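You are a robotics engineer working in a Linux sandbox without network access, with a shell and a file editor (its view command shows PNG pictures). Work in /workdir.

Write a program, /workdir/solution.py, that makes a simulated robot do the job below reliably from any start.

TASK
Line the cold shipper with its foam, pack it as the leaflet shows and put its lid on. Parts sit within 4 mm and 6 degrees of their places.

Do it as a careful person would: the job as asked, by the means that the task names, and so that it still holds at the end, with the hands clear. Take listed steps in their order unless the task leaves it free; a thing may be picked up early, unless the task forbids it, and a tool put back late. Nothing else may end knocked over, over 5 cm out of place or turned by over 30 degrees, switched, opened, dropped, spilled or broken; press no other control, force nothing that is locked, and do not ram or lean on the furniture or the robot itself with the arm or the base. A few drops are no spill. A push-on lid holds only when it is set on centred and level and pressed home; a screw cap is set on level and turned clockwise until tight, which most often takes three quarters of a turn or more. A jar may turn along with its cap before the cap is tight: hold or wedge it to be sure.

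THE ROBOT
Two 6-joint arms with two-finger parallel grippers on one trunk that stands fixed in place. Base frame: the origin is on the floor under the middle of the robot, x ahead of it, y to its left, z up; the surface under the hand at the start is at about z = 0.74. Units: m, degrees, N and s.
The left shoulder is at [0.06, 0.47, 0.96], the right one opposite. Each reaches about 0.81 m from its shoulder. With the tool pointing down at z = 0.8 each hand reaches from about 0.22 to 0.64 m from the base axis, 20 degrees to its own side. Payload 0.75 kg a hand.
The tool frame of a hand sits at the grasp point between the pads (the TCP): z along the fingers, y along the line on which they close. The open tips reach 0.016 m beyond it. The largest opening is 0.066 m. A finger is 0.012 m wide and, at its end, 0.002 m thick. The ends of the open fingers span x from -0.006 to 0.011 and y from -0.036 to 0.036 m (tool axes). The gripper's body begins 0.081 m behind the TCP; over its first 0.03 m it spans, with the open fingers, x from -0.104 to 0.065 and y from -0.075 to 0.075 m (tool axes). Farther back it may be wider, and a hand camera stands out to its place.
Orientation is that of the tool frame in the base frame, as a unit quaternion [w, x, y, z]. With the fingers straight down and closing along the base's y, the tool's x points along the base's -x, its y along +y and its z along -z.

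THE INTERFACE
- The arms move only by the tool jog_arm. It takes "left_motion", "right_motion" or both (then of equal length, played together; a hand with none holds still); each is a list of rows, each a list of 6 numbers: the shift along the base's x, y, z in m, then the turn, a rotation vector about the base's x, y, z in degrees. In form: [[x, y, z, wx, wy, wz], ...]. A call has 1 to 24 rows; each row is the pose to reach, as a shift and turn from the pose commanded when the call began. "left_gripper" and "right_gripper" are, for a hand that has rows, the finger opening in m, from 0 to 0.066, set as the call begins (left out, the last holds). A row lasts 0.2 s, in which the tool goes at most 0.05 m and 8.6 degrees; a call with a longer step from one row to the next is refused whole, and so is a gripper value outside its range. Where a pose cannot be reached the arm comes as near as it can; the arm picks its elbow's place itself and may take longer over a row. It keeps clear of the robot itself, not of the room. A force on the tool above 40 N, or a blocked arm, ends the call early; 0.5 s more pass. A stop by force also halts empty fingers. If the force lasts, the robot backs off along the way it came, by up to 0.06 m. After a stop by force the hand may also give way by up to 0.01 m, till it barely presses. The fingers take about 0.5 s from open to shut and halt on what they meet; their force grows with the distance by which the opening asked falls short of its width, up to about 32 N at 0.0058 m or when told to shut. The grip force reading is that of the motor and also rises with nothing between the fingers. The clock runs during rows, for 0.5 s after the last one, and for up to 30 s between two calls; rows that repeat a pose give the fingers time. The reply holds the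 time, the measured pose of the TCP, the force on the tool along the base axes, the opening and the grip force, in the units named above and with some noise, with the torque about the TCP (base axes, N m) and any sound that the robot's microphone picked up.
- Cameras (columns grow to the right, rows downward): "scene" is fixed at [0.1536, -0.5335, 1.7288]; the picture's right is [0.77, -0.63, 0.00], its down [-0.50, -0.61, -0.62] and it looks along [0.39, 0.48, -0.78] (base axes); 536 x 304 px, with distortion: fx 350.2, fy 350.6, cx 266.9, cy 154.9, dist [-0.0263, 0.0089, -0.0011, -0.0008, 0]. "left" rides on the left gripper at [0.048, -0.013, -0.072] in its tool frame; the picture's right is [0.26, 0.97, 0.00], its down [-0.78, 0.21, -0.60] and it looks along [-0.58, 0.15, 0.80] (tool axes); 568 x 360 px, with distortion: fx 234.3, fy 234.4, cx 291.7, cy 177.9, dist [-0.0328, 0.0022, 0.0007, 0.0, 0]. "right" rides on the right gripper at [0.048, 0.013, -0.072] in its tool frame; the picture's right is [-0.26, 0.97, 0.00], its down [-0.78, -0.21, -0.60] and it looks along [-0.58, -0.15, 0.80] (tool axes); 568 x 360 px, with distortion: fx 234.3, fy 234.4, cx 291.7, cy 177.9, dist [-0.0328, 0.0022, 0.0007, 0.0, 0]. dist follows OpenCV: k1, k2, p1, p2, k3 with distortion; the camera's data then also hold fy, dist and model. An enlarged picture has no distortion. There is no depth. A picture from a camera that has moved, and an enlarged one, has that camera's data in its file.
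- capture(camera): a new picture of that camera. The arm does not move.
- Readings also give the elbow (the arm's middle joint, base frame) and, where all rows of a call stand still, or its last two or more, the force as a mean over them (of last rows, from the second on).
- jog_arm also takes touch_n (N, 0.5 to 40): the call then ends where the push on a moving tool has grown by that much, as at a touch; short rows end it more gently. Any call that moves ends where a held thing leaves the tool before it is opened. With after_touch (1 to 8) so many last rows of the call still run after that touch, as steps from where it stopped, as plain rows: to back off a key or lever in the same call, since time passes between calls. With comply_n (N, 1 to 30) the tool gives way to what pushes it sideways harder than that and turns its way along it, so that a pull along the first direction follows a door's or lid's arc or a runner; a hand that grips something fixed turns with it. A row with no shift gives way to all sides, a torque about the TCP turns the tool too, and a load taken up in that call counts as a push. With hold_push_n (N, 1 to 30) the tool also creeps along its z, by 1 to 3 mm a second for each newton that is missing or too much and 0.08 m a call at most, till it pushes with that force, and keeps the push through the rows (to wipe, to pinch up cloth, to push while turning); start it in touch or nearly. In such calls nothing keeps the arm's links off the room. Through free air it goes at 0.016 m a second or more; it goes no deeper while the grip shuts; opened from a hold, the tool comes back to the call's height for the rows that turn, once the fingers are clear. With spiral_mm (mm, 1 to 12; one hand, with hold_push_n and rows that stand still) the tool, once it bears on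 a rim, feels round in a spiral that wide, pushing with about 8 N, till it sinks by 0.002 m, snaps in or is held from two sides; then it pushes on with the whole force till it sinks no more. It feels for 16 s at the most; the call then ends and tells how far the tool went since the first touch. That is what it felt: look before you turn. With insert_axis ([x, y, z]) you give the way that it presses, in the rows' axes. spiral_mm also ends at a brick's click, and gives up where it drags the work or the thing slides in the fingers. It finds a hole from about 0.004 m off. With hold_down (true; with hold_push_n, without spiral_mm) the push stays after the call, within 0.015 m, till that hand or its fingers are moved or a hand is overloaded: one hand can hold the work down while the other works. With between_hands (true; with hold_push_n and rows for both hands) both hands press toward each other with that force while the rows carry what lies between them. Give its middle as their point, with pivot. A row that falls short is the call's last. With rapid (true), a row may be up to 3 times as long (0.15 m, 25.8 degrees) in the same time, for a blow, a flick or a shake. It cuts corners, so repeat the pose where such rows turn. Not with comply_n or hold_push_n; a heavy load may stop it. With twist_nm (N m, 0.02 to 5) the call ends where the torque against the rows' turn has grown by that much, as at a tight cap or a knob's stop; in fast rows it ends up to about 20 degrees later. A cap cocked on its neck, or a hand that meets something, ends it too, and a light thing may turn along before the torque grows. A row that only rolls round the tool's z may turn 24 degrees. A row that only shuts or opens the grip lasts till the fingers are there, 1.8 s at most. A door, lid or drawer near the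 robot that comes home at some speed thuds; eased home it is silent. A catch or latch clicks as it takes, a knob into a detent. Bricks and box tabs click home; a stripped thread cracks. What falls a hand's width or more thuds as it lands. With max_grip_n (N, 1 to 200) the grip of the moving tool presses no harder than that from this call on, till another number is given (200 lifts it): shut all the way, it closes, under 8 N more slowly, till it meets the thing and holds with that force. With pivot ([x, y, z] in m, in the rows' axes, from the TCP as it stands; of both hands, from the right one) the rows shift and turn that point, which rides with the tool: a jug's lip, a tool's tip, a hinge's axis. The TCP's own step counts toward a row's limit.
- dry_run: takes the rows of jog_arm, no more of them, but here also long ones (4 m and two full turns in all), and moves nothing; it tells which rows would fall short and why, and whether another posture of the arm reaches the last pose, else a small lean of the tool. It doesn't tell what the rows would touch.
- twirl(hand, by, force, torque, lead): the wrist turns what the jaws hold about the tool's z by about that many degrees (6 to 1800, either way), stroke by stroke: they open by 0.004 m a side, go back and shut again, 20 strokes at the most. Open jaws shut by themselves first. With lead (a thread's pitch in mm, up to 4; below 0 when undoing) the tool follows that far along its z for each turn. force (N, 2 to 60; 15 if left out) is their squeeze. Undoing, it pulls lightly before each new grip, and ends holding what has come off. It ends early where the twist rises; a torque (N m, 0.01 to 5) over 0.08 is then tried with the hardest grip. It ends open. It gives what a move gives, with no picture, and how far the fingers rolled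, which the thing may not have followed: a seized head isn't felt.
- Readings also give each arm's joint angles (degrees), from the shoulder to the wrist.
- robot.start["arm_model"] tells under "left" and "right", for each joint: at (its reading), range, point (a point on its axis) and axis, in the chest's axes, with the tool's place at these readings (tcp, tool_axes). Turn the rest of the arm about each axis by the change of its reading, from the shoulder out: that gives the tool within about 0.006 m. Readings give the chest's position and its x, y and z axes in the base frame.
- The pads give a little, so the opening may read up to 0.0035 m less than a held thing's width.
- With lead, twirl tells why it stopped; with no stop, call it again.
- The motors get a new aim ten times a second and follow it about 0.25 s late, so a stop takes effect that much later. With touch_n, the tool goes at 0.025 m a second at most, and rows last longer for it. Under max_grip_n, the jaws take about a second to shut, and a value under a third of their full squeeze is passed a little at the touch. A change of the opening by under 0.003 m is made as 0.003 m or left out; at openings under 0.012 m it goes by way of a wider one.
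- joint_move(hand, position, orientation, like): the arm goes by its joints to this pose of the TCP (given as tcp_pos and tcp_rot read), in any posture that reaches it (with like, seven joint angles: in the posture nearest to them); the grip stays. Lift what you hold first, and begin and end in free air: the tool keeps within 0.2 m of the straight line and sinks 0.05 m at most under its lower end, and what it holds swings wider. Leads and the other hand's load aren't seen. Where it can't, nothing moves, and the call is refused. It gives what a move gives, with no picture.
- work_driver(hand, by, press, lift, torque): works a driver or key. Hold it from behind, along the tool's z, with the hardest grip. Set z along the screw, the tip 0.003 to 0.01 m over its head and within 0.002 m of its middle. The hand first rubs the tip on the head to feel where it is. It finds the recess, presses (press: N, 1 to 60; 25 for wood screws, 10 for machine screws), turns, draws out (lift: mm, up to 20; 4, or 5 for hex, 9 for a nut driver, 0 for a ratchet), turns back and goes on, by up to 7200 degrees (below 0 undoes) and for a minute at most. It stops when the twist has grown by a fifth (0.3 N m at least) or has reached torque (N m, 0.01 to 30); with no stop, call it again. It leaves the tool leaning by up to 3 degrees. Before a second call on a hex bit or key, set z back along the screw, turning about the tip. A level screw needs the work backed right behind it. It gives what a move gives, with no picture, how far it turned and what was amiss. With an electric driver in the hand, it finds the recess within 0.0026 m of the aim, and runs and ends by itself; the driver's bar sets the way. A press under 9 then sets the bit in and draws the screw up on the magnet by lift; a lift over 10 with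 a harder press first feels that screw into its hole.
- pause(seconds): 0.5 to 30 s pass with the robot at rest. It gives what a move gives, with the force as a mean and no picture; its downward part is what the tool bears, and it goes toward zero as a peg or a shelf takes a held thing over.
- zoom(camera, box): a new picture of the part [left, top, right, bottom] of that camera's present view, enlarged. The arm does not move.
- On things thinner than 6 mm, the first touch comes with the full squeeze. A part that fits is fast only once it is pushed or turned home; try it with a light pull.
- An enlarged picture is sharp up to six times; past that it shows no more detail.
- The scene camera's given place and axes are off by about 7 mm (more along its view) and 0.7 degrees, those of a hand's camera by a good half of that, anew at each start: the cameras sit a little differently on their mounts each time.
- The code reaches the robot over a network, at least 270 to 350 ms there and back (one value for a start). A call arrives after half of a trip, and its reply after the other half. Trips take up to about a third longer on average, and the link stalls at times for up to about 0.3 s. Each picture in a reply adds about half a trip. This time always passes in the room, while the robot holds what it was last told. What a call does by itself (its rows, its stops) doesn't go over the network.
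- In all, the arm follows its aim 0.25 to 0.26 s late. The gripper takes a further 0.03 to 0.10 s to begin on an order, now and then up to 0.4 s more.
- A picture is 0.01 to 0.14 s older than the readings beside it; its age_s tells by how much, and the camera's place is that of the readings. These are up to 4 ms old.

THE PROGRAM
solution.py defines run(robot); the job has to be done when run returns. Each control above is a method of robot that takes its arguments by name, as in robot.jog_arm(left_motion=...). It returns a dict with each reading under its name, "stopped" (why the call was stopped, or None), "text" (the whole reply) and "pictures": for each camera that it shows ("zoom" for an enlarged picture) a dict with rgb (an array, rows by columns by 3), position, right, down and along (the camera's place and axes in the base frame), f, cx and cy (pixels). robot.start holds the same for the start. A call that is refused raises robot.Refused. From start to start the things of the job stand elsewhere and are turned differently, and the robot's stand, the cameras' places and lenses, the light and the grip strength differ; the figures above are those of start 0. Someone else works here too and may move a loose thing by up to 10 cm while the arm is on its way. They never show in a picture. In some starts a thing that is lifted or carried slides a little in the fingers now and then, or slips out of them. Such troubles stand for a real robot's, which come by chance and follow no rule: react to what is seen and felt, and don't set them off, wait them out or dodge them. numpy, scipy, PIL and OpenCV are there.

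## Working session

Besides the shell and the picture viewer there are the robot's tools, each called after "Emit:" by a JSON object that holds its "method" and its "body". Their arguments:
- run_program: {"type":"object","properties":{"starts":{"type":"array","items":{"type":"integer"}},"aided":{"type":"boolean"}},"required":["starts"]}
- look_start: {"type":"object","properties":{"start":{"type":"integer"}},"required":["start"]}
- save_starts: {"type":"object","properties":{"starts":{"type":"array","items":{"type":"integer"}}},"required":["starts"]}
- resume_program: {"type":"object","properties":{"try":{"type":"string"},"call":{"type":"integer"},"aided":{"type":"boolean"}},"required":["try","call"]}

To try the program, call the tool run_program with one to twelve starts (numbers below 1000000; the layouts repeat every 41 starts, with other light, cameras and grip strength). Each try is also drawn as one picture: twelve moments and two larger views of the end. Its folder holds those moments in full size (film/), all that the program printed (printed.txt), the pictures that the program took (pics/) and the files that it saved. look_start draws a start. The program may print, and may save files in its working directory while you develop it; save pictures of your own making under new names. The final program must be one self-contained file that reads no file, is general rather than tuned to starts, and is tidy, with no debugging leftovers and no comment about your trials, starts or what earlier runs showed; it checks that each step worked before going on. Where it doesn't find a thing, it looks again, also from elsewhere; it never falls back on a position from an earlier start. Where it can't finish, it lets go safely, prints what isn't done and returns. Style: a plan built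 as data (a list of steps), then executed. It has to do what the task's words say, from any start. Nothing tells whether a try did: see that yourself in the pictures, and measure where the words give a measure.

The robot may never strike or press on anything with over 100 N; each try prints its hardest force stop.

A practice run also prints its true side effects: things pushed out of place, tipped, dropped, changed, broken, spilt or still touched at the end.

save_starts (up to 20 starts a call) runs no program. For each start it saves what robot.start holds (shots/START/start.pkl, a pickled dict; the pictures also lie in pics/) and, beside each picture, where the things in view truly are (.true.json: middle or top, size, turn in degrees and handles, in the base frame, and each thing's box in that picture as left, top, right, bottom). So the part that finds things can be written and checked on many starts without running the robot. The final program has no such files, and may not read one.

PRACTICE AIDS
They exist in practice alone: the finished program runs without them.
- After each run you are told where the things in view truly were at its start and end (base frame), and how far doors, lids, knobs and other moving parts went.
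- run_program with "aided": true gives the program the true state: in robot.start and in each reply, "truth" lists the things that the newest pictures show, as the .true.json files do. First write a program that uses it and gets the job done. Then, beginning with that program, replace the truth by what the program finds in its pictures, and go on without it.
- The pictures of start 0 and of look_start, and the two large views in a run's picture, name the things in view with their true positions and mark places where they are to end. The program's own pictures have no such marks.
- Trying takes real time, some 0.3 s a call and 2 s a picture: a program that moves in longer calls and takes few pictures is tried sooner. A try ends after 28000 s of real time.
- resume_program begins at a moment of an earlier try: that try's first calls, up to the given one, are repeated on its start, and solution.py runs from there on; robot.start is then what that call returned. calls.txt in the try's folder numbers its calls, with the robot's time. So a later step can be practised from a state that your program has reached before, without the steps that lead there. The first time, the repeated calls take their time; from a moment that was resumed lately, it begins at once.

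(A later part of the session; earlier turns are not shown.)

View /workdir/runs/033_start142/film.png

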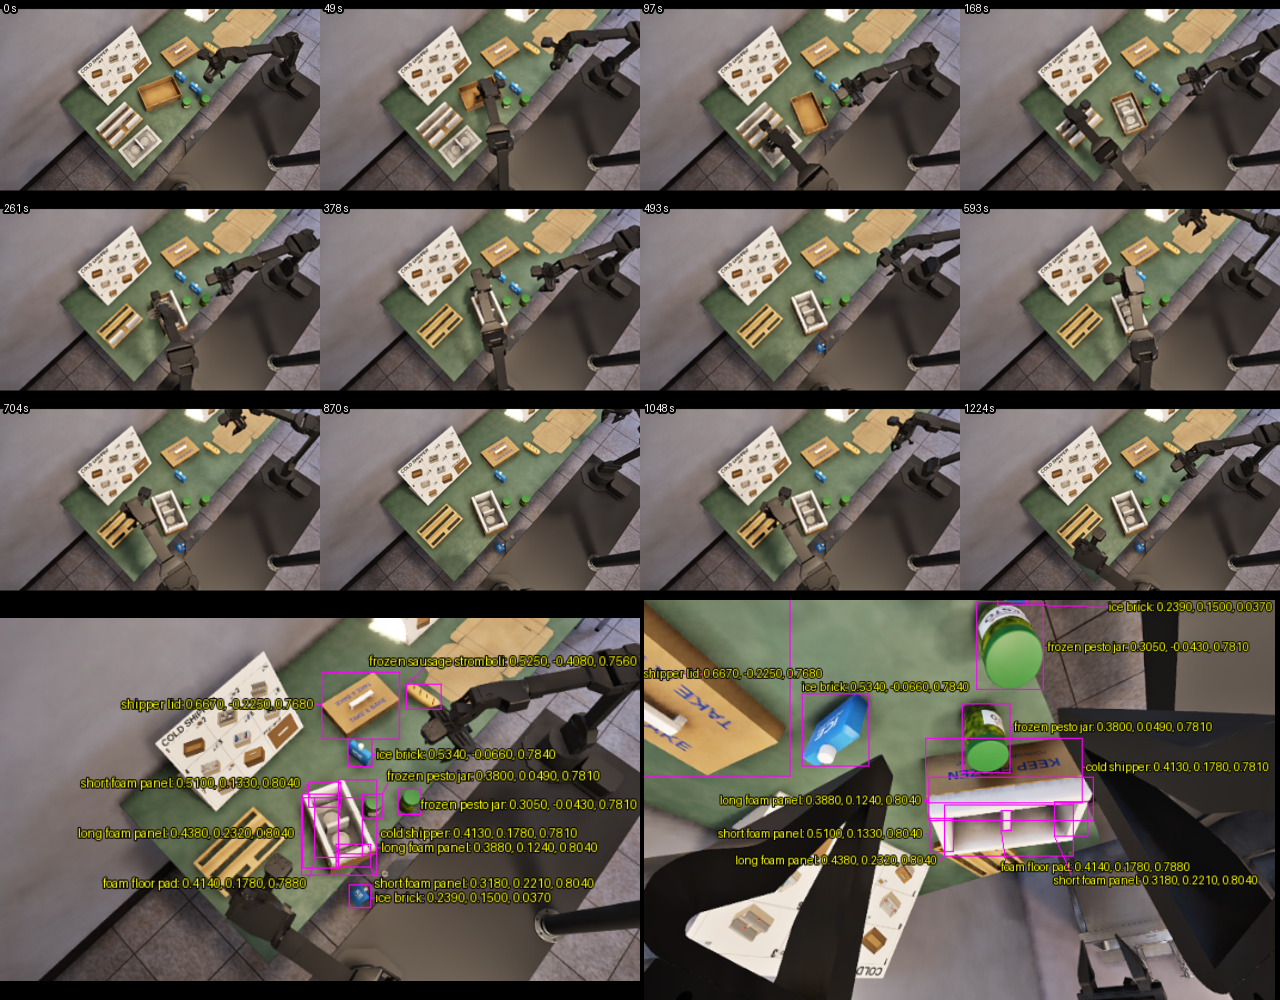

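```bash
cd /workdir && wc -l src/*.py && cat src/k_choice.py
```

```text
   95 src/a_head.py
  130 src/b_arm.py
   83 src/c_shapes.py
   93 src/d_parts.py
   76 src/e_picture.py
  230 src/f_belief.py
  203 src/g_track.py
  104 src/h_search.py
  189 src/i_hand.py
  297 src/j_world.py
  240 src/k_choice.py
  297 src/l_job.py
 2037 total


# ---------------------------------------------------------------- choosing holds and spots

# `tool` is the hand's pose in the frame of the thing that it holds.
Hold = namedtuple("Hold", "hand grip tool cost key")
LEANS = np.array([0, 10, 20, 30, 40, 50, 62, 74, 90, -90]) * DEG
SLACK = {LONG: 0.055, SHORT: 0.055, PAD: 0.05}  # reach won by gripping foam at a slant
RISE = {LONG: 0.006, SHORT: 0.006, BRICK: 0.006}  # keeps slanting fingertips from going deeper
DECK = (0.18, np.inf, -0.06)  # from a shoulder, where the wrist would meet the robot's trunk
NEVER = 100.0
RELAY_COST = {PAD: 3, LONG: 40, SHORT: 40, BRICK: 3, JAR: 3, LID: 3}
SLIDE_COST = 2.5
ROOM = 26 * MM  # by how much the open fingers are wider than what they take or leave


def twins(kind):
    """The turns that leave a thing looking the same."""
    return np.array([flat(0, 0, turn, 0) for turn in kind.turns])


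def posture(tool, T):
    """Stoop of an arm's shoulder, and bend, twist and roll of its wrist, at some poses."""
    arm = T[..., :3, 3] - WRIST * T[..., :3, 2]
    stoop, elbow = tool.arm.stretch(arm)
    bearing = np.arctan2(arm[..., 1], arm[..., 0])
    level = (T[..., 0, 2] + 1j * T[..., 1, 2]) * np.exp(-1j * bearing)
    along = (T[..., 2, 2] + 1j * level.real) * np.exp(-1j * (stoop + elbow))
    roll = wrap(np.arctan2(-T[..., 0, 1], T[..., 1, 1]) - bearing)
    twist = np.arctan2(level.imag, along.imag)
    return stoop - tool.offsets[1], np.arccos(along.real), abs(twist), abs(roll)


def strain(holds, poses, lift, slack=0.0):
    """How awkward each hold (first axis) is for its arm, at and above each of some poses."""
    costs = []
    for hold in holds:
        T = inv(hold.hand.tool.parent.world()) @ poses @ hold.tool
        stoop, bend, twist, roll = posture(hold.hand.tool, T)
        wrist = T[..., :3, 3] - WRIST * T[..., :3, 2]
        length = np.linalg.norm(wrist + (0, 0, lift), axis=-1)
        beyond = ((length > REACH - 2 * MM + slack) | (stoop > 67.5 * DEG) | (twist > 80 * DEG)
                  | (abs(bend - 66 * DEG) > 52 * DEG) | (roll > 150 * DEG) | (wrist < DECK).all(-1))
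        costs.append(excess(length, 0.53, 0.05) + excess(-length, -0.28, 0.04)
                     + excess(stoop, 63 * DEG, 3 * DEG) + excess(roll, 50 * DEG, 55 * DEG)
                     + excess(abs(bend - 68 * DEG), 38 * DEG, 10 * DEG)
                     + excess(twist, 45 * DEG, 25 * DEG) + NEVER * beyond)
    return np.array(costs)


def crowding(holds, poses, obstacles, ground=TABLE):
    """How near each hold (first axis) brings the hand to obstacles, given as (kind, pose)."""
    fingers, body = hand_points(0)
    margin, costs = np.repeat([0, 4 * MM], [len(fingers), len(body)]), []
    for hold in holds:
        apart = np.sign(fingers) * (0, min(hold.grip.width + ROOM, OPEN) / 2, 0)
        points = apply(poses @ hold.tool, np.r_[fingers + apart, body])
        gap = points[..., 2] - ground
        for kind, T in obstacles:
            local = apply(inv(T), points)
            near = np.all(np.abs(local - kind.middle) < kind.size / 2 + 0.013, -1)
            for solid in kind.solids if near.any() else ():
                gap[near] = np.minimum(gap[near], solid.gap(local[near]))
        gap = np.min(gap - margin, -1)
        costs.append(excess(-gap, -9 * MM, 4 * MM) + NEVER * (gap < -1 * MM))
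    return np.array(costs)


def cheapest(holds, costs, count):
    order = np.argsort(costs)[:count]
    return [holds[k] for k in order], costs[order]


class Chooser:
    """Weighs holds, and spots on the bench, by how easy they make the steps that are left."""

    def __init__(self, world):
        self.world, self.uses, self.visited = world, Counter(), [np.zeros(3)]

    def holds(self, thing, grips, hands):
        """All ways to hold a thing, and their costs, which grow each time that one is tried."""
        holds = []
        for hand, spot in product(hands, grips):
            for heading, lean in product(spot.headings, LEANS):
                key = thing, hand, id(spot), heading, lean
                point = spot.point + (0, 0, RISE.get(thing.kind, 0) * abs(np.sin(lean)))
                tool = tool_pose(point, heading, lean, spot.slant) @ pose(-PINCH)
                cost = spot.cost + (lean / (30 * DEG)) ** 2 + 0.3 * self.uses[key] ** 2
                holds.append(Hold(hand, spot, tool, cost, key))
        return holds, np.array([hold.cost for hold in holds])

    def obstacles(self, without):
        return [(TRUNK, np.eye(4))] + [(thing.kind, thing.world()) for thing in self.world.things
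                                       if thing.solids and thing not in without]

    def taking(self, thing, grips=None, ignored=()):
        """Holds on a thing where it is, each turned to its best side, and their costs."""
        if hand := self.world.holder(thing):
            return [hand.hold], np.zeros(1)
        free = [hand for hand in self.world.hands if not hand.load]
        holds, cost = self.holds(thing, grips or thing.kind.grips, free)
        turns = np.eye(4)[None] if thing is self.world.shipper else twins(thing.kind)
        poses, slack = thing.world() @ turns, SLACK.get(thing.kind, 0)
        cost = (strain(holds, poses, 0.015, slack) + cost[:, None]
                + crowding(holds, poses, self.obstacles([thing, *ignored])))
        turned = zip(holds, turns[cost.argmin(1)])
        return [hold._replace(tool=turn @ hold.tool) for hold, turn in turned], cost.min(1)

    @staticmethod
    def placing(step, holds, shippers, slack=0.0):
        """Costs by hold, pose of the shipper and twin, of putting a step's part in."""
        seats = step.seat @ twins(step.kind)
        packed = [(SHIPPER, np.eye(4))] + [(s.kind, s.seat) for s in PLAN[:PLAN.index(step)]]
        return (strain(holds, shippers[:, None] @ seats, step.gates[0, 2] + 0.01, slack)
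                + crowding(holds, seats, packed, ground=0)[:, None])

    def ways(self, step, thing, shippers):
        """Costs, by pose of the shipper, of a step done in one go and done by way of the bench.

        A part can change hands only in the middle of the bench, so that has to be free for it."""
        holds, taking = self.taking(thing)
        later, relay = self.holds(thing, thing.kind.grips, self.world.hands)
        relay += taking.min() + RELAY_COST[thing.kind] * (1 + self.uses[thing]) ** 2
        change = np.outer([hold.hand is not holds[taking.argmin()].hand for hold in later],
                          excess(-abs(shippers[:, 1, 3]), -0.08, 0.025))
        return (np.min(self.placing(step, holds, shippers).min(2) + taking[:, None], 0),
                np.min(self.placing(step, later, shippers).min(2) + relay[:, None] + change, 0))

    def direct(self, step, thing):
        """The best hold to carry a part to its seat with."""
        holds, taking = self.taking(thing)
        placing = self.placing(step, holds, self.world.shipper.world()[None])
        return holds[np.argmin(taking + placing.min((1, 2)))]

    def seat(self, step, hold):
        """The seat of a step, turned the way that suits a hold best."""
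        cost = self.placing(step, [hold], self.world.shipper.world()[None], slack=6 * MM)[0, 0]
        if cost.min() >= NEVER:
            raise Trouble("the shipper is out of reach")
        return step.seat @ twins(step.kind)[cost.argmin()]

    def margins(self, thing, poses):
        """How far a thing at some poses is from the bench's edge, the things and all else."""
        ends = grid(np.linspace(-0.5, 0.5, 9), np.linspace(-0.5, 0.5, 6), range(1 + thing.lies()))
        points = apply(poses, ends * thing.kind.size)
        return [m.min(-1) for m in self.world.bench.margins(points, self.world.standing(thing))]

    def free_spots(self, thing):
        """Poses on the bench that have room for a thing, and their costs."""
        spots = np.array([flat(*spot) for spot in grid(
            np.arange(0.26, 0.62, 0.015), np.arange(-0.35, 0.5, 0.015),
            np.arange(0, 2 * np.pi / len(thing.kind.turns) - DEG, 30 * DEG))])
        edge, things, clutter = self.margins(thing, spots)
        cost = (excess(-edge, -0.025, 0.02) + excess(-things, -0.06, 0.025)
                + np.minimum(excess(-clutter, -0.04, 0.01), 30)
                + np.linalg.norm((spots - thing.world())[:, :2, 3], axis=1) / 0.3
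                + excess(np.sum(cdist(spots[:, :3, 3], self.visited) < 0.04, 1), 1, 0.5))
        free = (edge > -0.15 * thing.kind.size[1]) & (things > 0.015)
        return spots[free], cost[free]

    def relay(self, step, thing):
        """A hold and a free spot from where the part can then go in at one go.

        A part that lies on its side or is already held may also go to a spot that is less good."""
        detour = 15 if thing.lies() or self.world.holder(thing) else NEVER
        spots, cost = self.free_spots(thing)
        spots = spots[:, None] @ twins(thing.kind)
        later, onward = self.holds(thing, thing.kind.grips, self.world.hands)
        onward += self.placing(step, later, self.world.shipper.world()[None]).min((1, 2))
        holds, taking = cheapest(*self.taking(thing), 30)
        later, onward = cheapest(later, onward, 60)
        down = strain(holds, spots, 0.015, slack=-8 * MM) + taking[:, None, None] + cost[:, None]
        up = strain(later, spots, 0.015, slack=-8 * MM) + onward[:, None, None]
        few = np.argsort(down.min((0, 2)) + np.minimum(up.min((0, 2)), detour))[:160:4]
        down = down[:, few] + crowding(holds, spots[few], self.obstacles([thing]))
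        up = up[:, few] + crowding(later, spots[few], self.obstacles([thing]))
        cost = down + np.minimum(up.min((0, 2)), detour)[:, None]
        best, spot, twin = np.unravel_index(cost.argmin(), cost.shape)
        self.uses[thing] += 1
        if cost.min() >= NEVER:
            raise Trouble(f"there is no spot to set the {thing.name} down on")
        self.visited.append(spots[few[spot], twin, :3, 3])
        return holds[best], spots[few[spot], twin]

    def slide(self, thing, effort):
        """A hold and a spot to slide a thing to, or None if that does not pay.

        `effort` tells what the further work costs with the thing at each of some poses."""
        holds, taking = self.taking(thing, thing.kind.tugs)
        if taking.min() >= NEVER:
            return None
        here, steps = thing.world(), np.arange(-15, 16) * 0.015
        moves = grid(steps, steps, [0], [0], [0], np.arange(-6, 7) * 15 * DEG)
        least = np.minimum(np.ravel(self.margins(thing, here)) - 2 * MM, (-0.02, 0.012, 0.012))
        for share in 1, 0.25, 0.5, 0.75, 1:
            spots = np.array([moved(here, share * move) for move in moves])
            margins = np.array(self.margins(thing, spots))
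            free = np.all(margins.T >= least, 1)
            moves, spots, (edge, things, clutter) = moves[free], spots[free], margins[:, free]
        *then, now = effort(np.r_[spots, [here]])
        cost = (SLIDE_COST + np.linalg.norm(moves * np.repeat([10, 1.2], 3), axis=1)
                + excess(-edge, -0.01, 0.015) + excess(-np.minimum(things, clutter), -0.04, 0.015))
        cost = strain(holds, spots, 0.015) + taking[:, None] + cost
        few = np.argsort(cost.min(0) + then)[:12]
        cost = cost[:, few] + crowding(holds, spots[few], self.obstacles(thing.family()))
        total = np.where(cost < NEVER, cost + np.array(then)[few], np.inf)
        best, spot = np.unravel_index(total.argmin(), total.shape)
        return (thing, holds[best], spots[few[spot]]) if total.min() < now else None

    def shipper_slide(self, remaining):
        """A slide of the shipper that eases the remaining steps or frees the way to a part."""
        shipper, part = self.world.shipper, remaining[0][1]
        if part.parent is shipper:
            return None
        holds, taking = cheapest(*self.taking(part, ignored=shipper.family()), 3)
        bulk = [(member.kind, inv(shipper.world()) @ member.world()) for member in shipper.family()]

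        def effort(spots):
            hindrance = crowding(holds, np.linalg.inv(spots) @ part.world(), bulk, ground=0)
            return np.min(hindrance.T + taking, 1) + sum(
                np.minimum(*self.ways(step, thing, spots)) for step, thing in remaining)

        return self.slide(shipper, effort)

    def part_slide(self, thing):
        """A slide that brings a part on the bench to where it is easily picked up or stood up."""
        holds, cost = self.holds(thing, thing.kind.grips, self.world.hands)
        turns, obstacles = twins(thing.kind), self.obstacles([thing])
        holds = [hold._replace(tool=turn @ hold.tool) for hold, turn in product(holds, turns)]
        low = crowding(holds, np.array([thing.world(), flat(0, 0, 0)]), []).sum(1)
        holds, cost = cheapest(holds, np.repeat(cost, len(turns)) + low, 64)

        def effort(spots):
            total = strain(holds, spots, 0.015, slack=-0.01) + cost[:, None]
            best, total = total.argmin(0), total.min(0)
            for k in set(best):
                total[best == k] += crowding([holds[k]], spots[best == k], obstacles)[0]
            return total

        return self.slide(thing, effort)
```

```bash
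cd /workdir && cat src/l_job.py
```

```text
# ---------------------------------------------------------------- the plan

class Step:
    """One part into its seat, given in the shipper's frame as x, y, z (mm) and a turn (degrees).

    `edges` are the heights over the seat at which the part's foot passes close by something;
    down to the last one it keeps `inward` millimetres away from the wall."""

    def __init__(self, title, kind, seat, edges, inward=0):
        *place, turn = seat
        self.title, self.kind = title, kind
        self.seat = pose(np.array(place) * MM, rot((0, 0, turn * DEG)))
        x, y = -inward * np.sign(place[:2])
        self.gates = MM * np.array([(x, y, edge) for edge in edges[:-1]] + [(0, 0, edges[-1])])


PLAN = [
    Step("lay the floor pad in", PAD, (0, 0, 4, 0), [78, 0]),
    Step("stand the first long panel in", LONG, (0, 59.5, 16, 0), [66, 10], inward=4),
    Step("stand the second long panel in", LONG, (0, -59.5, 16, 0), [66, 10], inward=4),
    Step("stand the first short panel in", SHORT, (105.5, 0, 16, 90), [96, 10], inward=4),
    Step("stand the second short panel in", SHORT, (-105.5, 0, 16, 90), [96, 10], inward=4),
    Step("put the first ice brick in its slot", BRICK, (80, 0, 16, 90), [96, 10], inward=3),
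    Step("put the second ice brick in its slot", BRICK, (-80, 0, 16, 90), [96, 10], inward=3),
    Step("put the first jar in its pocket", JAR, (36, 0, 16, 0), [96, 10]),
    Step("put the second jar in its pocket", JAR, (-36, 0, 16, 0), [96, 10]),
    Step("put the lid on", LID, (0, 0, 84, 0), [28, 0]),
]


# ---------------------------------------------------------------- doing the steps

ATTEMPTS = 8
TOLERANCE = np.array([4 * MM, 6 * DEG])
PROBES = 2.2 * MM * np.array([(0, 0, 0), (0, 0, 0), (1, 0, 0), (-1, 0, 0), (0, 1, 0), (0, -1, 0)])
SETTLING = spread((0.5, 0.1, 0.5), (0.3, 0.7, 0.3))
SLIDING = spread((5, 0.5, 6), (1.5, 8, 1.5))


class Job:
    """Works through the plan, checking each step and trying again where one did not work."""

    def __init__(self, robot):
        self.world = World(robot)
        self.chooser = Chooser(self.world)
        self.done, self.tries = {}, Counter()

    def remaining(self):
        """The steps that are left, each with the part that it is to use."""
        world, pairs = self.world, []
        parts = [thing for thing in world.things if thing not in self.done.values()]

        def turn(thing):
            racked = thing.parent is world.rack
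            away = round(abs(thing.middle() - world.shipper.middle()).sum(), 2)
            return not world.holder(thing), thing.lies(), racked, 0 if racked else away

        parts.sort(key=turn)
        for step in PLAN:
            if step not in self.done:
                pairs.append((step, next(thing for thing in parts if thing.kind is step.kind)))
                parts.remove(pairs[-1][1])
        return pairs

    def grasp(self, thing, hold, force=200):
        """Close a hand on a thing, having looked at it from close by."""
        world, hand, host = self.world, hold.hand, thing.parent or thing

        def aim(height=0.0):
            return raised(thing.world() @ hold.tool, height)

        def look(tolerance):
            before = aim()
            world.locate(host, world.pictures(hand, host))
            if distance(before, aim()) > tolerance:
                raise Trouble(f"the {thing.name} has been moved")

        def glance():
            if not world.track(host, [world.capture(hand.camera)], NUDGE, quality=0.65):
                look(0.008)

        self.chooser.uses[hold.key] += 1
        depth = thing.points()[:, 2].max() - apply(aim(), hand.OUTLINE)[:, 2].min()
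        world.travel(hand, aim(depth + 0.04), OPEN)
        look(0.025)
        world.review()
        hand.glide(aim(depth + 0.015), opening=hold.grip.width + ROOM)
        hand.settle(aim(depth + 5 * MM), 2 * MM)
        glance()
        if hand.glide(aim(), free=False)[2] < -6 * MM:
            raise Trouble(f"the fingers did not get down around the {thing.name}")
        glance()
        if np.linalg.norm(between(hand.tool.world(), aim())[:3]) > 2.5 * MM:
            hand.glide(aim(), free=False)
        hand.close(thing, hold, force)

    def lift(self, thing, hold):
        if hold.hand.load is not thing:
            self.grasp(thing, hold)
            hold.hand.glide(raised(hold.hand.tool.world(), 0.025))

    def check_load(self, hand, *pictures):
        """See how the load sits in the fingers; it may have slid."""
        self.world.track(hand.load, pictures, SETTLING, SLIDING, about=hand.pinch())

    def release(self, hand, spot=None):
        """Let go of the load, at a spot on the bench or else in the shipper, and rise clear."""
        thing, T = hand.load, hand.load.world()
        host = self.world.shipper if spot is None else thing
        if spot is None:
            thing.put(inv(host.world()) @ T, spread(1.5, 1.5), host)
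        else:
            thing.put(moved(spot, between(spot, T) * (1, 1, 0, 0, 0, 1)), spread(0, 0))
            thing.blur(on_bench(3, 2), thing.level())
        hand.open()
        hand.glide(hand.above(hand.tool.world(), host.points()[:, 2].max() + 0.025))
        self.world.locate(host, self.world.pictures(hand, host))

    def slide(self, thing, hold, spot):
        hand = hold.hand
        self.grasp(thing, hold, force=15)
        try:
            self.world.make_room(hand, spot @ inv(thing.local))
            hand.glide(raised(spot @ inv(thing.local), 1 * MM), free=False)
        finally:
            self.release(hand, spot)

    def relay(self, step, thing):
        """Stand a part on a free spot of the bench from where it can go in."""
        hold, spot = self.chooser.relay(step, thing)
        world, hand = self.world, hold.hand

        def aim(height):
            return raised(spot @ inv(thing.local), height)

        self.lift(thing, hold)
        world.travel(hand, hand.above(aim(0.02), world.floor(hand, aim(0))))
        world.review()
        for height, pace in (0.02, hand.FAST), (-4 * MM, hand.CREEP):
            self.check_load(hand, world.capture(hand.camera))
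            hand.glide(aim(height), pace, free=height > 0)
        self.release(hand, spot)

    def insert(self, hand, step):
        """Lower the load into its seat past each edge, looking and feeling on the way."""
        world, thing, shipper = self.world, hand.load, self.world.shipper
        seat = self.chooser.seat(step, hand.hold)

        def aim(gate, height):
            return raised(shipper.world() @ pose(gate) @ seat @ inv(thing.local), height)

        def look():
            before, pictures = shipper.middle(), world.pictures(hand, shipper, thing)
            world.locate(shipper, pictures)
            if np.linalg.norm(shipper.middle() - before) > 0.02:
                raise Trouble("the shipper has been moved")
            self.check_load(hand, *pictures)

        def line_up(gate):
            hand.glide(aim(gate, 7 * MM), free=False)
            for _ in range(3):
                before = aim(gate, 0)
                look()
                hand.settle(aim(gate, 4 * MM))
                if distance(before, aim(gate, 0)) < 2 * MM:
                    break

        def pass_edge(gate):
            """Whether the load goes down past an edge, at or right beside the expected place."""
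            for probe in PROBES:
                line_up(gate + probe)
                depth = min(gate[2] + 3 * MM, 0.016)
                short = -hand.glide(aim(gate + probe, -depth), hand.CREEP, free=False)[2]
                if depth > gate[2]:
                    look()
                    short = between(aim(np.zeros(3), 0), hand.tool.world())[2] + 1.5 * MM
                if short < 5 * MM:
                    return True
            return False

        def centre():
            """Nudge the load within its play till it sits in the middle."""
            for _ in range(4):
                off = between(hand.tool.world(), aim(np.zeros(3), 0))
                if np.hypot(*off[:2]) < 0.9 * MM:
                    break
                hand.glide(aim(np.zeros(3), 0), free=False)
                look()

        world.travel(hand, aim(step.gates[0], 0.02))
        world.watch(hand.other, (shipper.world() @ seat)[:3, 3])
        look()
        if not all(pass_edge(gate) for gate in step.gates):
            raise Trouble(f"the {thing.name} catches on an edge")
        if step.kind in (BRICK, JAR, LID):
            centre()
        self.tries[step] += 1
        self.release(hand)

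    @staticmethod
    def nearest_seat(step, thing):
        return min(step.seat @ twins(step.kind), key=lambda seat: distance(seat, thing.local))

    def misfit(self, step, thing):
        """How far a part in the shipper is from its place, and how far it is turned."""
        middle = pose(thing.kind.middle)
        off = between(self.nearest_seat(step, thing) @ middle, thing.local @ middle)
        return np.linalg.norm(off[:3]), np.linalg.norm(off[3:5] if step.kind is JAR else off[3:])

    def seated(self, step, thing):
        """Whether a part is well within the tolerance, or stays about within it once it was."""
        if thing.kind is not step.kind or thing.parent is not self.world.shipper:
            return False
        share = min((0.5 if step.kind is LID else 0.8) + 0.1 * self.tries[step], 1)
        share = 1.4 if self.done.get(step) is thing else share
        return np.all(self.misfit(step, thing) < share * TOLERANCE)

    def advance(self):
        """Do the next thing that brings the first of the remaining steps nearer."""
        remaining = self.remaining()
        step, thing = remaining[0]
        if slide := self.chooser.shipper_slide(remaining):
            return self.slide(*slide)
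        direct, relayed = np.ravel(self.chooser.ways(step, thing, self.world.shipper.world()[None]))
        stuck = min(direct, relayed) >= NEVER and not self.world.holder(thing)
        if (stuck or thing.lies()) and thing.parent is None:
            if slide := self.chooser.part_slide(thing):
                return self.slide(*slide)
        if stuck:
            raise Trouble(f"no hand can bring the {thing.name} to its seat")
        if direct >= min(relayed, NEVER):
            return self.relay(step, thing)
        hold = self.chooser.direct(step, thing)
        self.lift(thing, hold)
        return self.insert(hold.hand, step)

    def recover(self):
        """Open a hand that has missed or lost its load, and lift both hands clear."""
        for hand in self.world.hands:
            if hand.hold and not (hand.load and hand.grips()):
                if hand.load:
                    hand.load.lose()
                hand.open()
            here = hand.tool.world()
            clear = hand.above(here, self.world.floor(hand, here))
            if distance(here, clear) > 3 * MM:
                hand.glide(clear)

    def take_stock(self):
        """Find what is missing, and note which steps are done as things now stand."""
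        if not all(thing.solids for thing in self.world.things):
            self.world.survey()
        if not any(hand.load for hand in self.world.hands):
            self.done = {step: thing for step, thing in product(PLAN, self.world.things)
                         if self.seated(step, thing)}

    def work(self):
        """Go on till all steps are done or too many rounds have brought no progress."""
        troubled, most, rounds = False, 0, 0
        while len(self.done) < len(PLAN) and rounds < ATTEMPTS:
            try:
                if troubled:
                    self.recover()
                self.take_stock()
                if self.remaining():
                    self.advance()
                self.take_stock()
                troubled = False
            except Trouble as trouble:
                print(f"trouble: {trouble}")
                troubled = True
            rounds = 0 if len(self.done) > most else rounds + 1
            most = max(most, len(self.done))

    def withdraw(self, hand):
        """Put down what a hand still holds and take it away from the work."""
        for attempt in range(3):
            try:
                if hand.hold or attempt:
                    self.recover()
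                for step, thing in self.remaining():
                    if thing is hand.load:
                        self.relay(step, thing)
                return self.world.watch(hand, self.world.shipper.middle())
            except Trouble as trouble:
                print(f"trouble: {trouble}")


def run(robot):
    job = Job(robot)
    job.work()
    for hand in job.world.hands:
        job.withdraw(hand)
    for step in PLAN:
        print("done:" if step in job.done else "NOT done:", step.title)
```

```bash
cd /workdir && cat src/a_head.py src/i_hand.py
```

```text
"""Line a cold shipper with foam, pack it as its leaflet shows and put the lid on."""
from collections import Counter, namedtuple
from itertools import product

import cv2
import numpy as np
from scipy import ndimage
from scipy.spatial import ConvexHull
from scipy.spatial.distance import cdist
from scipy.spatial.transform import Rotation

DEG = np.pi / 180
MM = 0.001
TABLE = 0.74
HANDS = ("left", "right")


# ---------------------------------------------------------------- rigid poses

def rot(vector):
    return cv2.Rodrigues(np.asarray(vector, float))[0]


def rotvec(matrix):
    return Rotation.from_matrix(matrix).as_rotvec()


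def pose(position=(0, 0, 0), axes=None):
    T = np.eye(4)
    T[:3, 3] = position
    if axes is not None:
        T[:3, :3] = axes
    return T


def flat(x, y, yaw, z=TABLE):
    return pose((x, y, z), rot((0, 0, yaw)))


def inv(T):
    return pose(-T[:3, :3].T @ T[:3, 3], T[:3, :3].T)


def apply(T, points):
    """Points carried by a pose, or by each of an array of poses."""
    shift = T[:3, 3] if T.ndim == 2 else T[..., None, :3, 3]
    return np.asarray(points, float) @ T[..., :3, :3].swapaxes(-1, -2) + shift


def moved(T, step):
    """T shifted by step[:3] and turned about its own origin by step[3:], in base axes."""
    return pose(T[:3, 3] + step[:3], rot(step[3:]) @ T[:3, :3])


def between(A, B):
    """The step that takes pose A to pose B."""
    return np.r_[B[:3, 3] - A[:3, 3], rotvec(B[:3, :3] @ A[:3, :3].T)]


def distance(A, B):
    """How far apart two poses are, a radian counting as a tenth of a metre."""
    return np.linalg.norm(between(A, B) * np.repeat([1, 0.1], 3))


def raised(T, height):
    return pose((0, 0, height)) @ T


def yaw_of(T):
    return np.arctan2(T[1, 0] - T[0, 1], T[0, 0] + T[1, 1])


def wrap(angle, period=2 * np.pi):
    return (angle + period / 2) % period - period / 2


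def unit(vector):
    vector = np.asarray(vector, float)
    return vector / np.maximum(np.linalg.norm(vector, axis=-1, keepdims=True), 1e-12)


def excess(value, free, scale):
    return (np.maximum(value - free, 0) / scale) ** 2


def grid(*axes):
    return np.stack(np.meshgrid(*axes, indexing="ij"), -1).reshape(-1, len(axes))


DOWN = np.diag([-1.0, 1.0, -1.0])


def tool_pose(position, heading=0.0, lean=0.0, slant=0.0):
    """Fingers down, the camera facing `heading`; `lean` swings the tips that way, `slant` aside."""
    return pose(position, rot((0, 0, heading)) @ rot((slant, 0, 0)) @ rot((0, -lean, 0)) @ DOWN)


# ---------------------------------------------------------------- moving a hand

def camera_pose(data):
    axes = Rotation.from_matrix(np.c_[data["right"], data["down"], data["along"]])
    return pose(data["position"], axes.as_matrix())


def hand_points(opening):
    """Points on the fingers, and points on the gripper's body, in the tool frame."""
    def on_edges(solids):
        ends = np.concatenate([solid.body.ends for solid in solids])
        return np.unique(np.linspace(ends[:, 0], ends[:, 1], 4).reshape(-1, 3).round(5), axis=0)
    fingers = [on_edges(finger(side)) + (0, side * opening / 2, 0) for side in (-1, 1)]
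    return np.concatenate(fingers), on_edges(GRIPPER)


class Hand:
    """Moves one hand through true poses."""

    FAST, CARRY, SLOW, CREEP = 0.022, 0.013, 0.008, 0.004  # metres a row
    OUTLINE = np.concatenate(hand_points(OPEN))

    def __init__(self, robot, belief, name):
        self.robot, self.name, self.other = robot, name, None
        self.arm = Arm(name, robot.start)
        self.lag, self.tool = Lag(self.arm), Tool(belief, self.arm)
        self.fingers = [Frame(belief, "finger", np.eye(4), spread(0, 0), self.tool, finger(side))
                        for side in (-1, 1)]
        mount = inv(self.arm.home) @ camera_pose(robot.start["pictures"][name])
        self.camera = Frame(belief, name, mount, spread(3, 0.4), self.tool)
        self.load = self.hold = None
        self.take_in(robot.start)

    def take_in(self, reply):
        self.reply = reply
        self.arm.read(reply)
        self.tool.follow()
        for side, frame in zip((-1, 1), self.fingers):
            frame.put(pose((0, side * self.arm.width / 2, 0)), spread(0.15, 0.05), self.tool)

    def call(self, control, **arguments):
        try:
            reply = control(**arguments)
        except self.robot.Refused as refusal:
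            raise Trouble(f"a move of the {self.name} hand was refused: {refusal}") from None
        self.take_in(reply)
        self.other.take_in(reply)
        return reply

    def anchor(self):
        """Command the present pose outright, so that relative moves have a known origin."""
        T = self.lag.neutral()
        *xyz, w = Rotation.from_matrix(T[:3, :3]).as_quat().tolist()
        self.arm.command = T
        self.call(self.robot.joint_move, hand=self.name, position=T[:3, 3].tolist(),
                  orientation=[w, *xyz], like=self.reply[self.name + "_joint angles"])

    def jog(self, commands, opening=None, **options):
        """Send commanded poses, in steps and calls of a size that the robot takes."""
        poses = [self.arm.command]
        for T in commands:
            last, step = poses[-1], between(poses[-1], T)
            count = 1 + int(max(np.linalg.norm(step[:3]) / 0.048, np.linalg.norm(step[3:]) / 0.14))
            poses += [moved(last, step * (k + 1) / count) for k in range(count)]
        if opening is not None:
            options[self.name + "_gripper"] = float(np.clip(opening, 0, OPEN))
        for part in np.array_split(poses[1:], (len(poses) + 22) // 24):
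            rows = [between(self.arm.command, T) / np.repeat([1, DEG], 3) for T in part]
            options[self.name + "_motion"] = np.array(rows).tolist()
            reply = self.call(self.robot.jog_arm, **options)
            self.arm.command = part[-1]
            short = "out of reach" in reply["text"] or distance(part[-1], self.arm.reading) > 0.06
            if reply["stopped"] or short:
                self.anchor()
                raise Trouble(reply["stopped"] or f"the {self.name} hand fell short")
            if self.load and not self.grips():
                raise Trouble(f"the {self.load.name} has left the fingers")

    def within_reach(self, T):
        """The pose, leant towards the shoulder by as little as the arm's length asks for."""
        to = (self.tool.parent.world() - T)[:3, 3]
        far = np.linalg.norm(to)
        most = np.arccos(np.clip((WRIST ** 2 + far ** 2 - REACH ** 2) / (2 * WRIST * far), -1, 1))
        lean = max(np.arccos(-T[:3, 2] @ to / far) - most, 0)
        return moved(T, np.r_[0, 0, 0, lean * unit(np.cross(to, T[:3, 2]))])

    def joints(self, T, near=None):
        q = self.tool.solve(self.within_reach(T), near)
        if q is None:
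            raise Trouble(f"the {self.name} hand cannot reach {T[:3, 3].round(3)}")
        return q

    def line(self, T, pace):
        """Joint angles along the straight way to a pose, with a gentle start and end."""
        here, first, last = self.tool.world(), self.arm.q, self.joints(T)
        change = self.tool.at(last) @ inv(here)
        way = last - first
        rough = np.sign(self.arm.axes[0, 2]) * (way[0] - way[5])
        turn = rough + wrap(yaw_of(change) - rough)
        tilt = rotvec(rot((0, 0, -turn)) @ change[:3, :3])
        shift = T[:3, 3] - here[:3, 3]
        size = max(np.linalg.norm(shift), 0.25 * max(np.abs(way).max(), abs(turn)))
        shares = np.linspace(0, 1, 3 + int(size / pace))[1:]
        return [self.joints(pose(here[:3, 3] + t * shift,
                                 rot((0, 0, t * turn)) @ rot(t * tilt) @ here[:3, :3]),
                            first + t * way)
                for t in shares ** 2 * (3 - 2 * shares)]

    def glide(self, T, pace=SLOW, opening=None, free=True):
        """Go straight to a pose; return the step that is still missing."""
        self.lag.rest = self.arm.q
        self.jog([self.lag.lead(q) for q in self.line(T, pace)], opening)
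        miss = between(self.tool.world(), self.within_reach(T))
        if free and np.linalg.norm(miss[:3]) > 0.012:
            self.anchor()
            raise Trouble(f"the {self.name} hand was held back")
        if free:
            self.lag.learn(miss)
        return miss

    def settle(self, T, tolerance=1.2 * MM):
        """Go to a pose through free air and correct what friction leaves over."""
        for _ in range(4):
            miss = self.glide(T)
            if np.linalg.norm(miss * [1, 1, 0.5, 0.1, 0.1, 0.1]) < tolerance:
                break

    def outline(self):
        """Points of the hand and its load, in the tool frame."""
        if self.load is None:
            return self.OUTLINE
        return np.r_[self.OUTLINE, apply(inv(self.tool.world()), self.load.points())]

    def above(self, T, floor):
        """The pose, raised till the hand and its load are above some height."""
        for _ in range(3):
            T = raised(T, max(0, floor - apply(self.within_reach(T), self.outline())[:, 2].min()))
        return T

    def travel(self, T, floor, opening=None):
        """Go up, across at no less than some height, and down to a pose."""
        here = self.tool.world()
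        start, end = self.above(here, floor), self.above(T, floor)
        if start[2, 3] > here[2, 3] + 5 * MM:
            self.glide(start, self.FAST)
        self.glide(end, self.CARRY if self.load else self.FAST, opening)
        if end[2, 3] > T[2, 3] + 5 * MM:
            self.glide(T, self.FAST)

    def pinch(self):
        """The pose of the place between the fingertips, in the frame of the load."""
        return inv(self.load.local) @ pose(PINCH)

    def grips(self):
        """Whether the fingers stand as far apart as they should in their hold."""
        return 0.3 * self.hold.grip.width < self.arm.width < self.hold.grip.width + 4 * MM

    def close(self, thing, hold, force):
        """Grip a thing; the fingers centre it and turn its faces flat against themselves."""
        self.hold, local = hold, inv(self.tool.world()) @ thing.world()
        self.jog([self.arm.command] * 2, 0, max_grip_n=force)
        if not self.grips():
            thing.lose()
            raise Trouble(f"the fingers did not close on the {thing.name}")
        face, up = (local @ hold.tool)[:3, 1], local[:3, 2]
        turn = np.cross(face, (0, 1, 0)) if hold.grip.plane else np.cross(up, unit(up * (1, 0, 1)))
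        point = apply(local @ hold.tool, PINCH)
        local = pose(point * (1, 0, 1), rot(turn)) @ pose(-point) @ local
        self.load, thing.local = thing, local
        self.bear(thing.kind.weight)
        squashed = thing.kind.soft_axis is not None
        doubt = spread((1, 0.4, 1.2), (1, 1.5, 1), 0.08 * squashed)
        thing.put(local, doubt, self.tool, self.pinch())
        thing.squash = squashed * min(self.arm.width / hold.grip.width - 1, 0)

    def open(self):
        """Open the fingers, but stop pressing first, or the hand would sink as they let go."""
        self.load = None
        self.bear(0)
        self.jog([raised(self.lag.neutral(), 1 * MM)])
        opening, self.hold = self.hold.grip.width + ROOM, None
        self.jog([self.arm.command] * 3, opening)

    def bear(self, weight):
        """A change of load bends the arm a little."""
        self.tool.blur(Tool.WOBBLE * min(abs(weight - self.lag.load), 1.5))
        self.lag.load = weight
```

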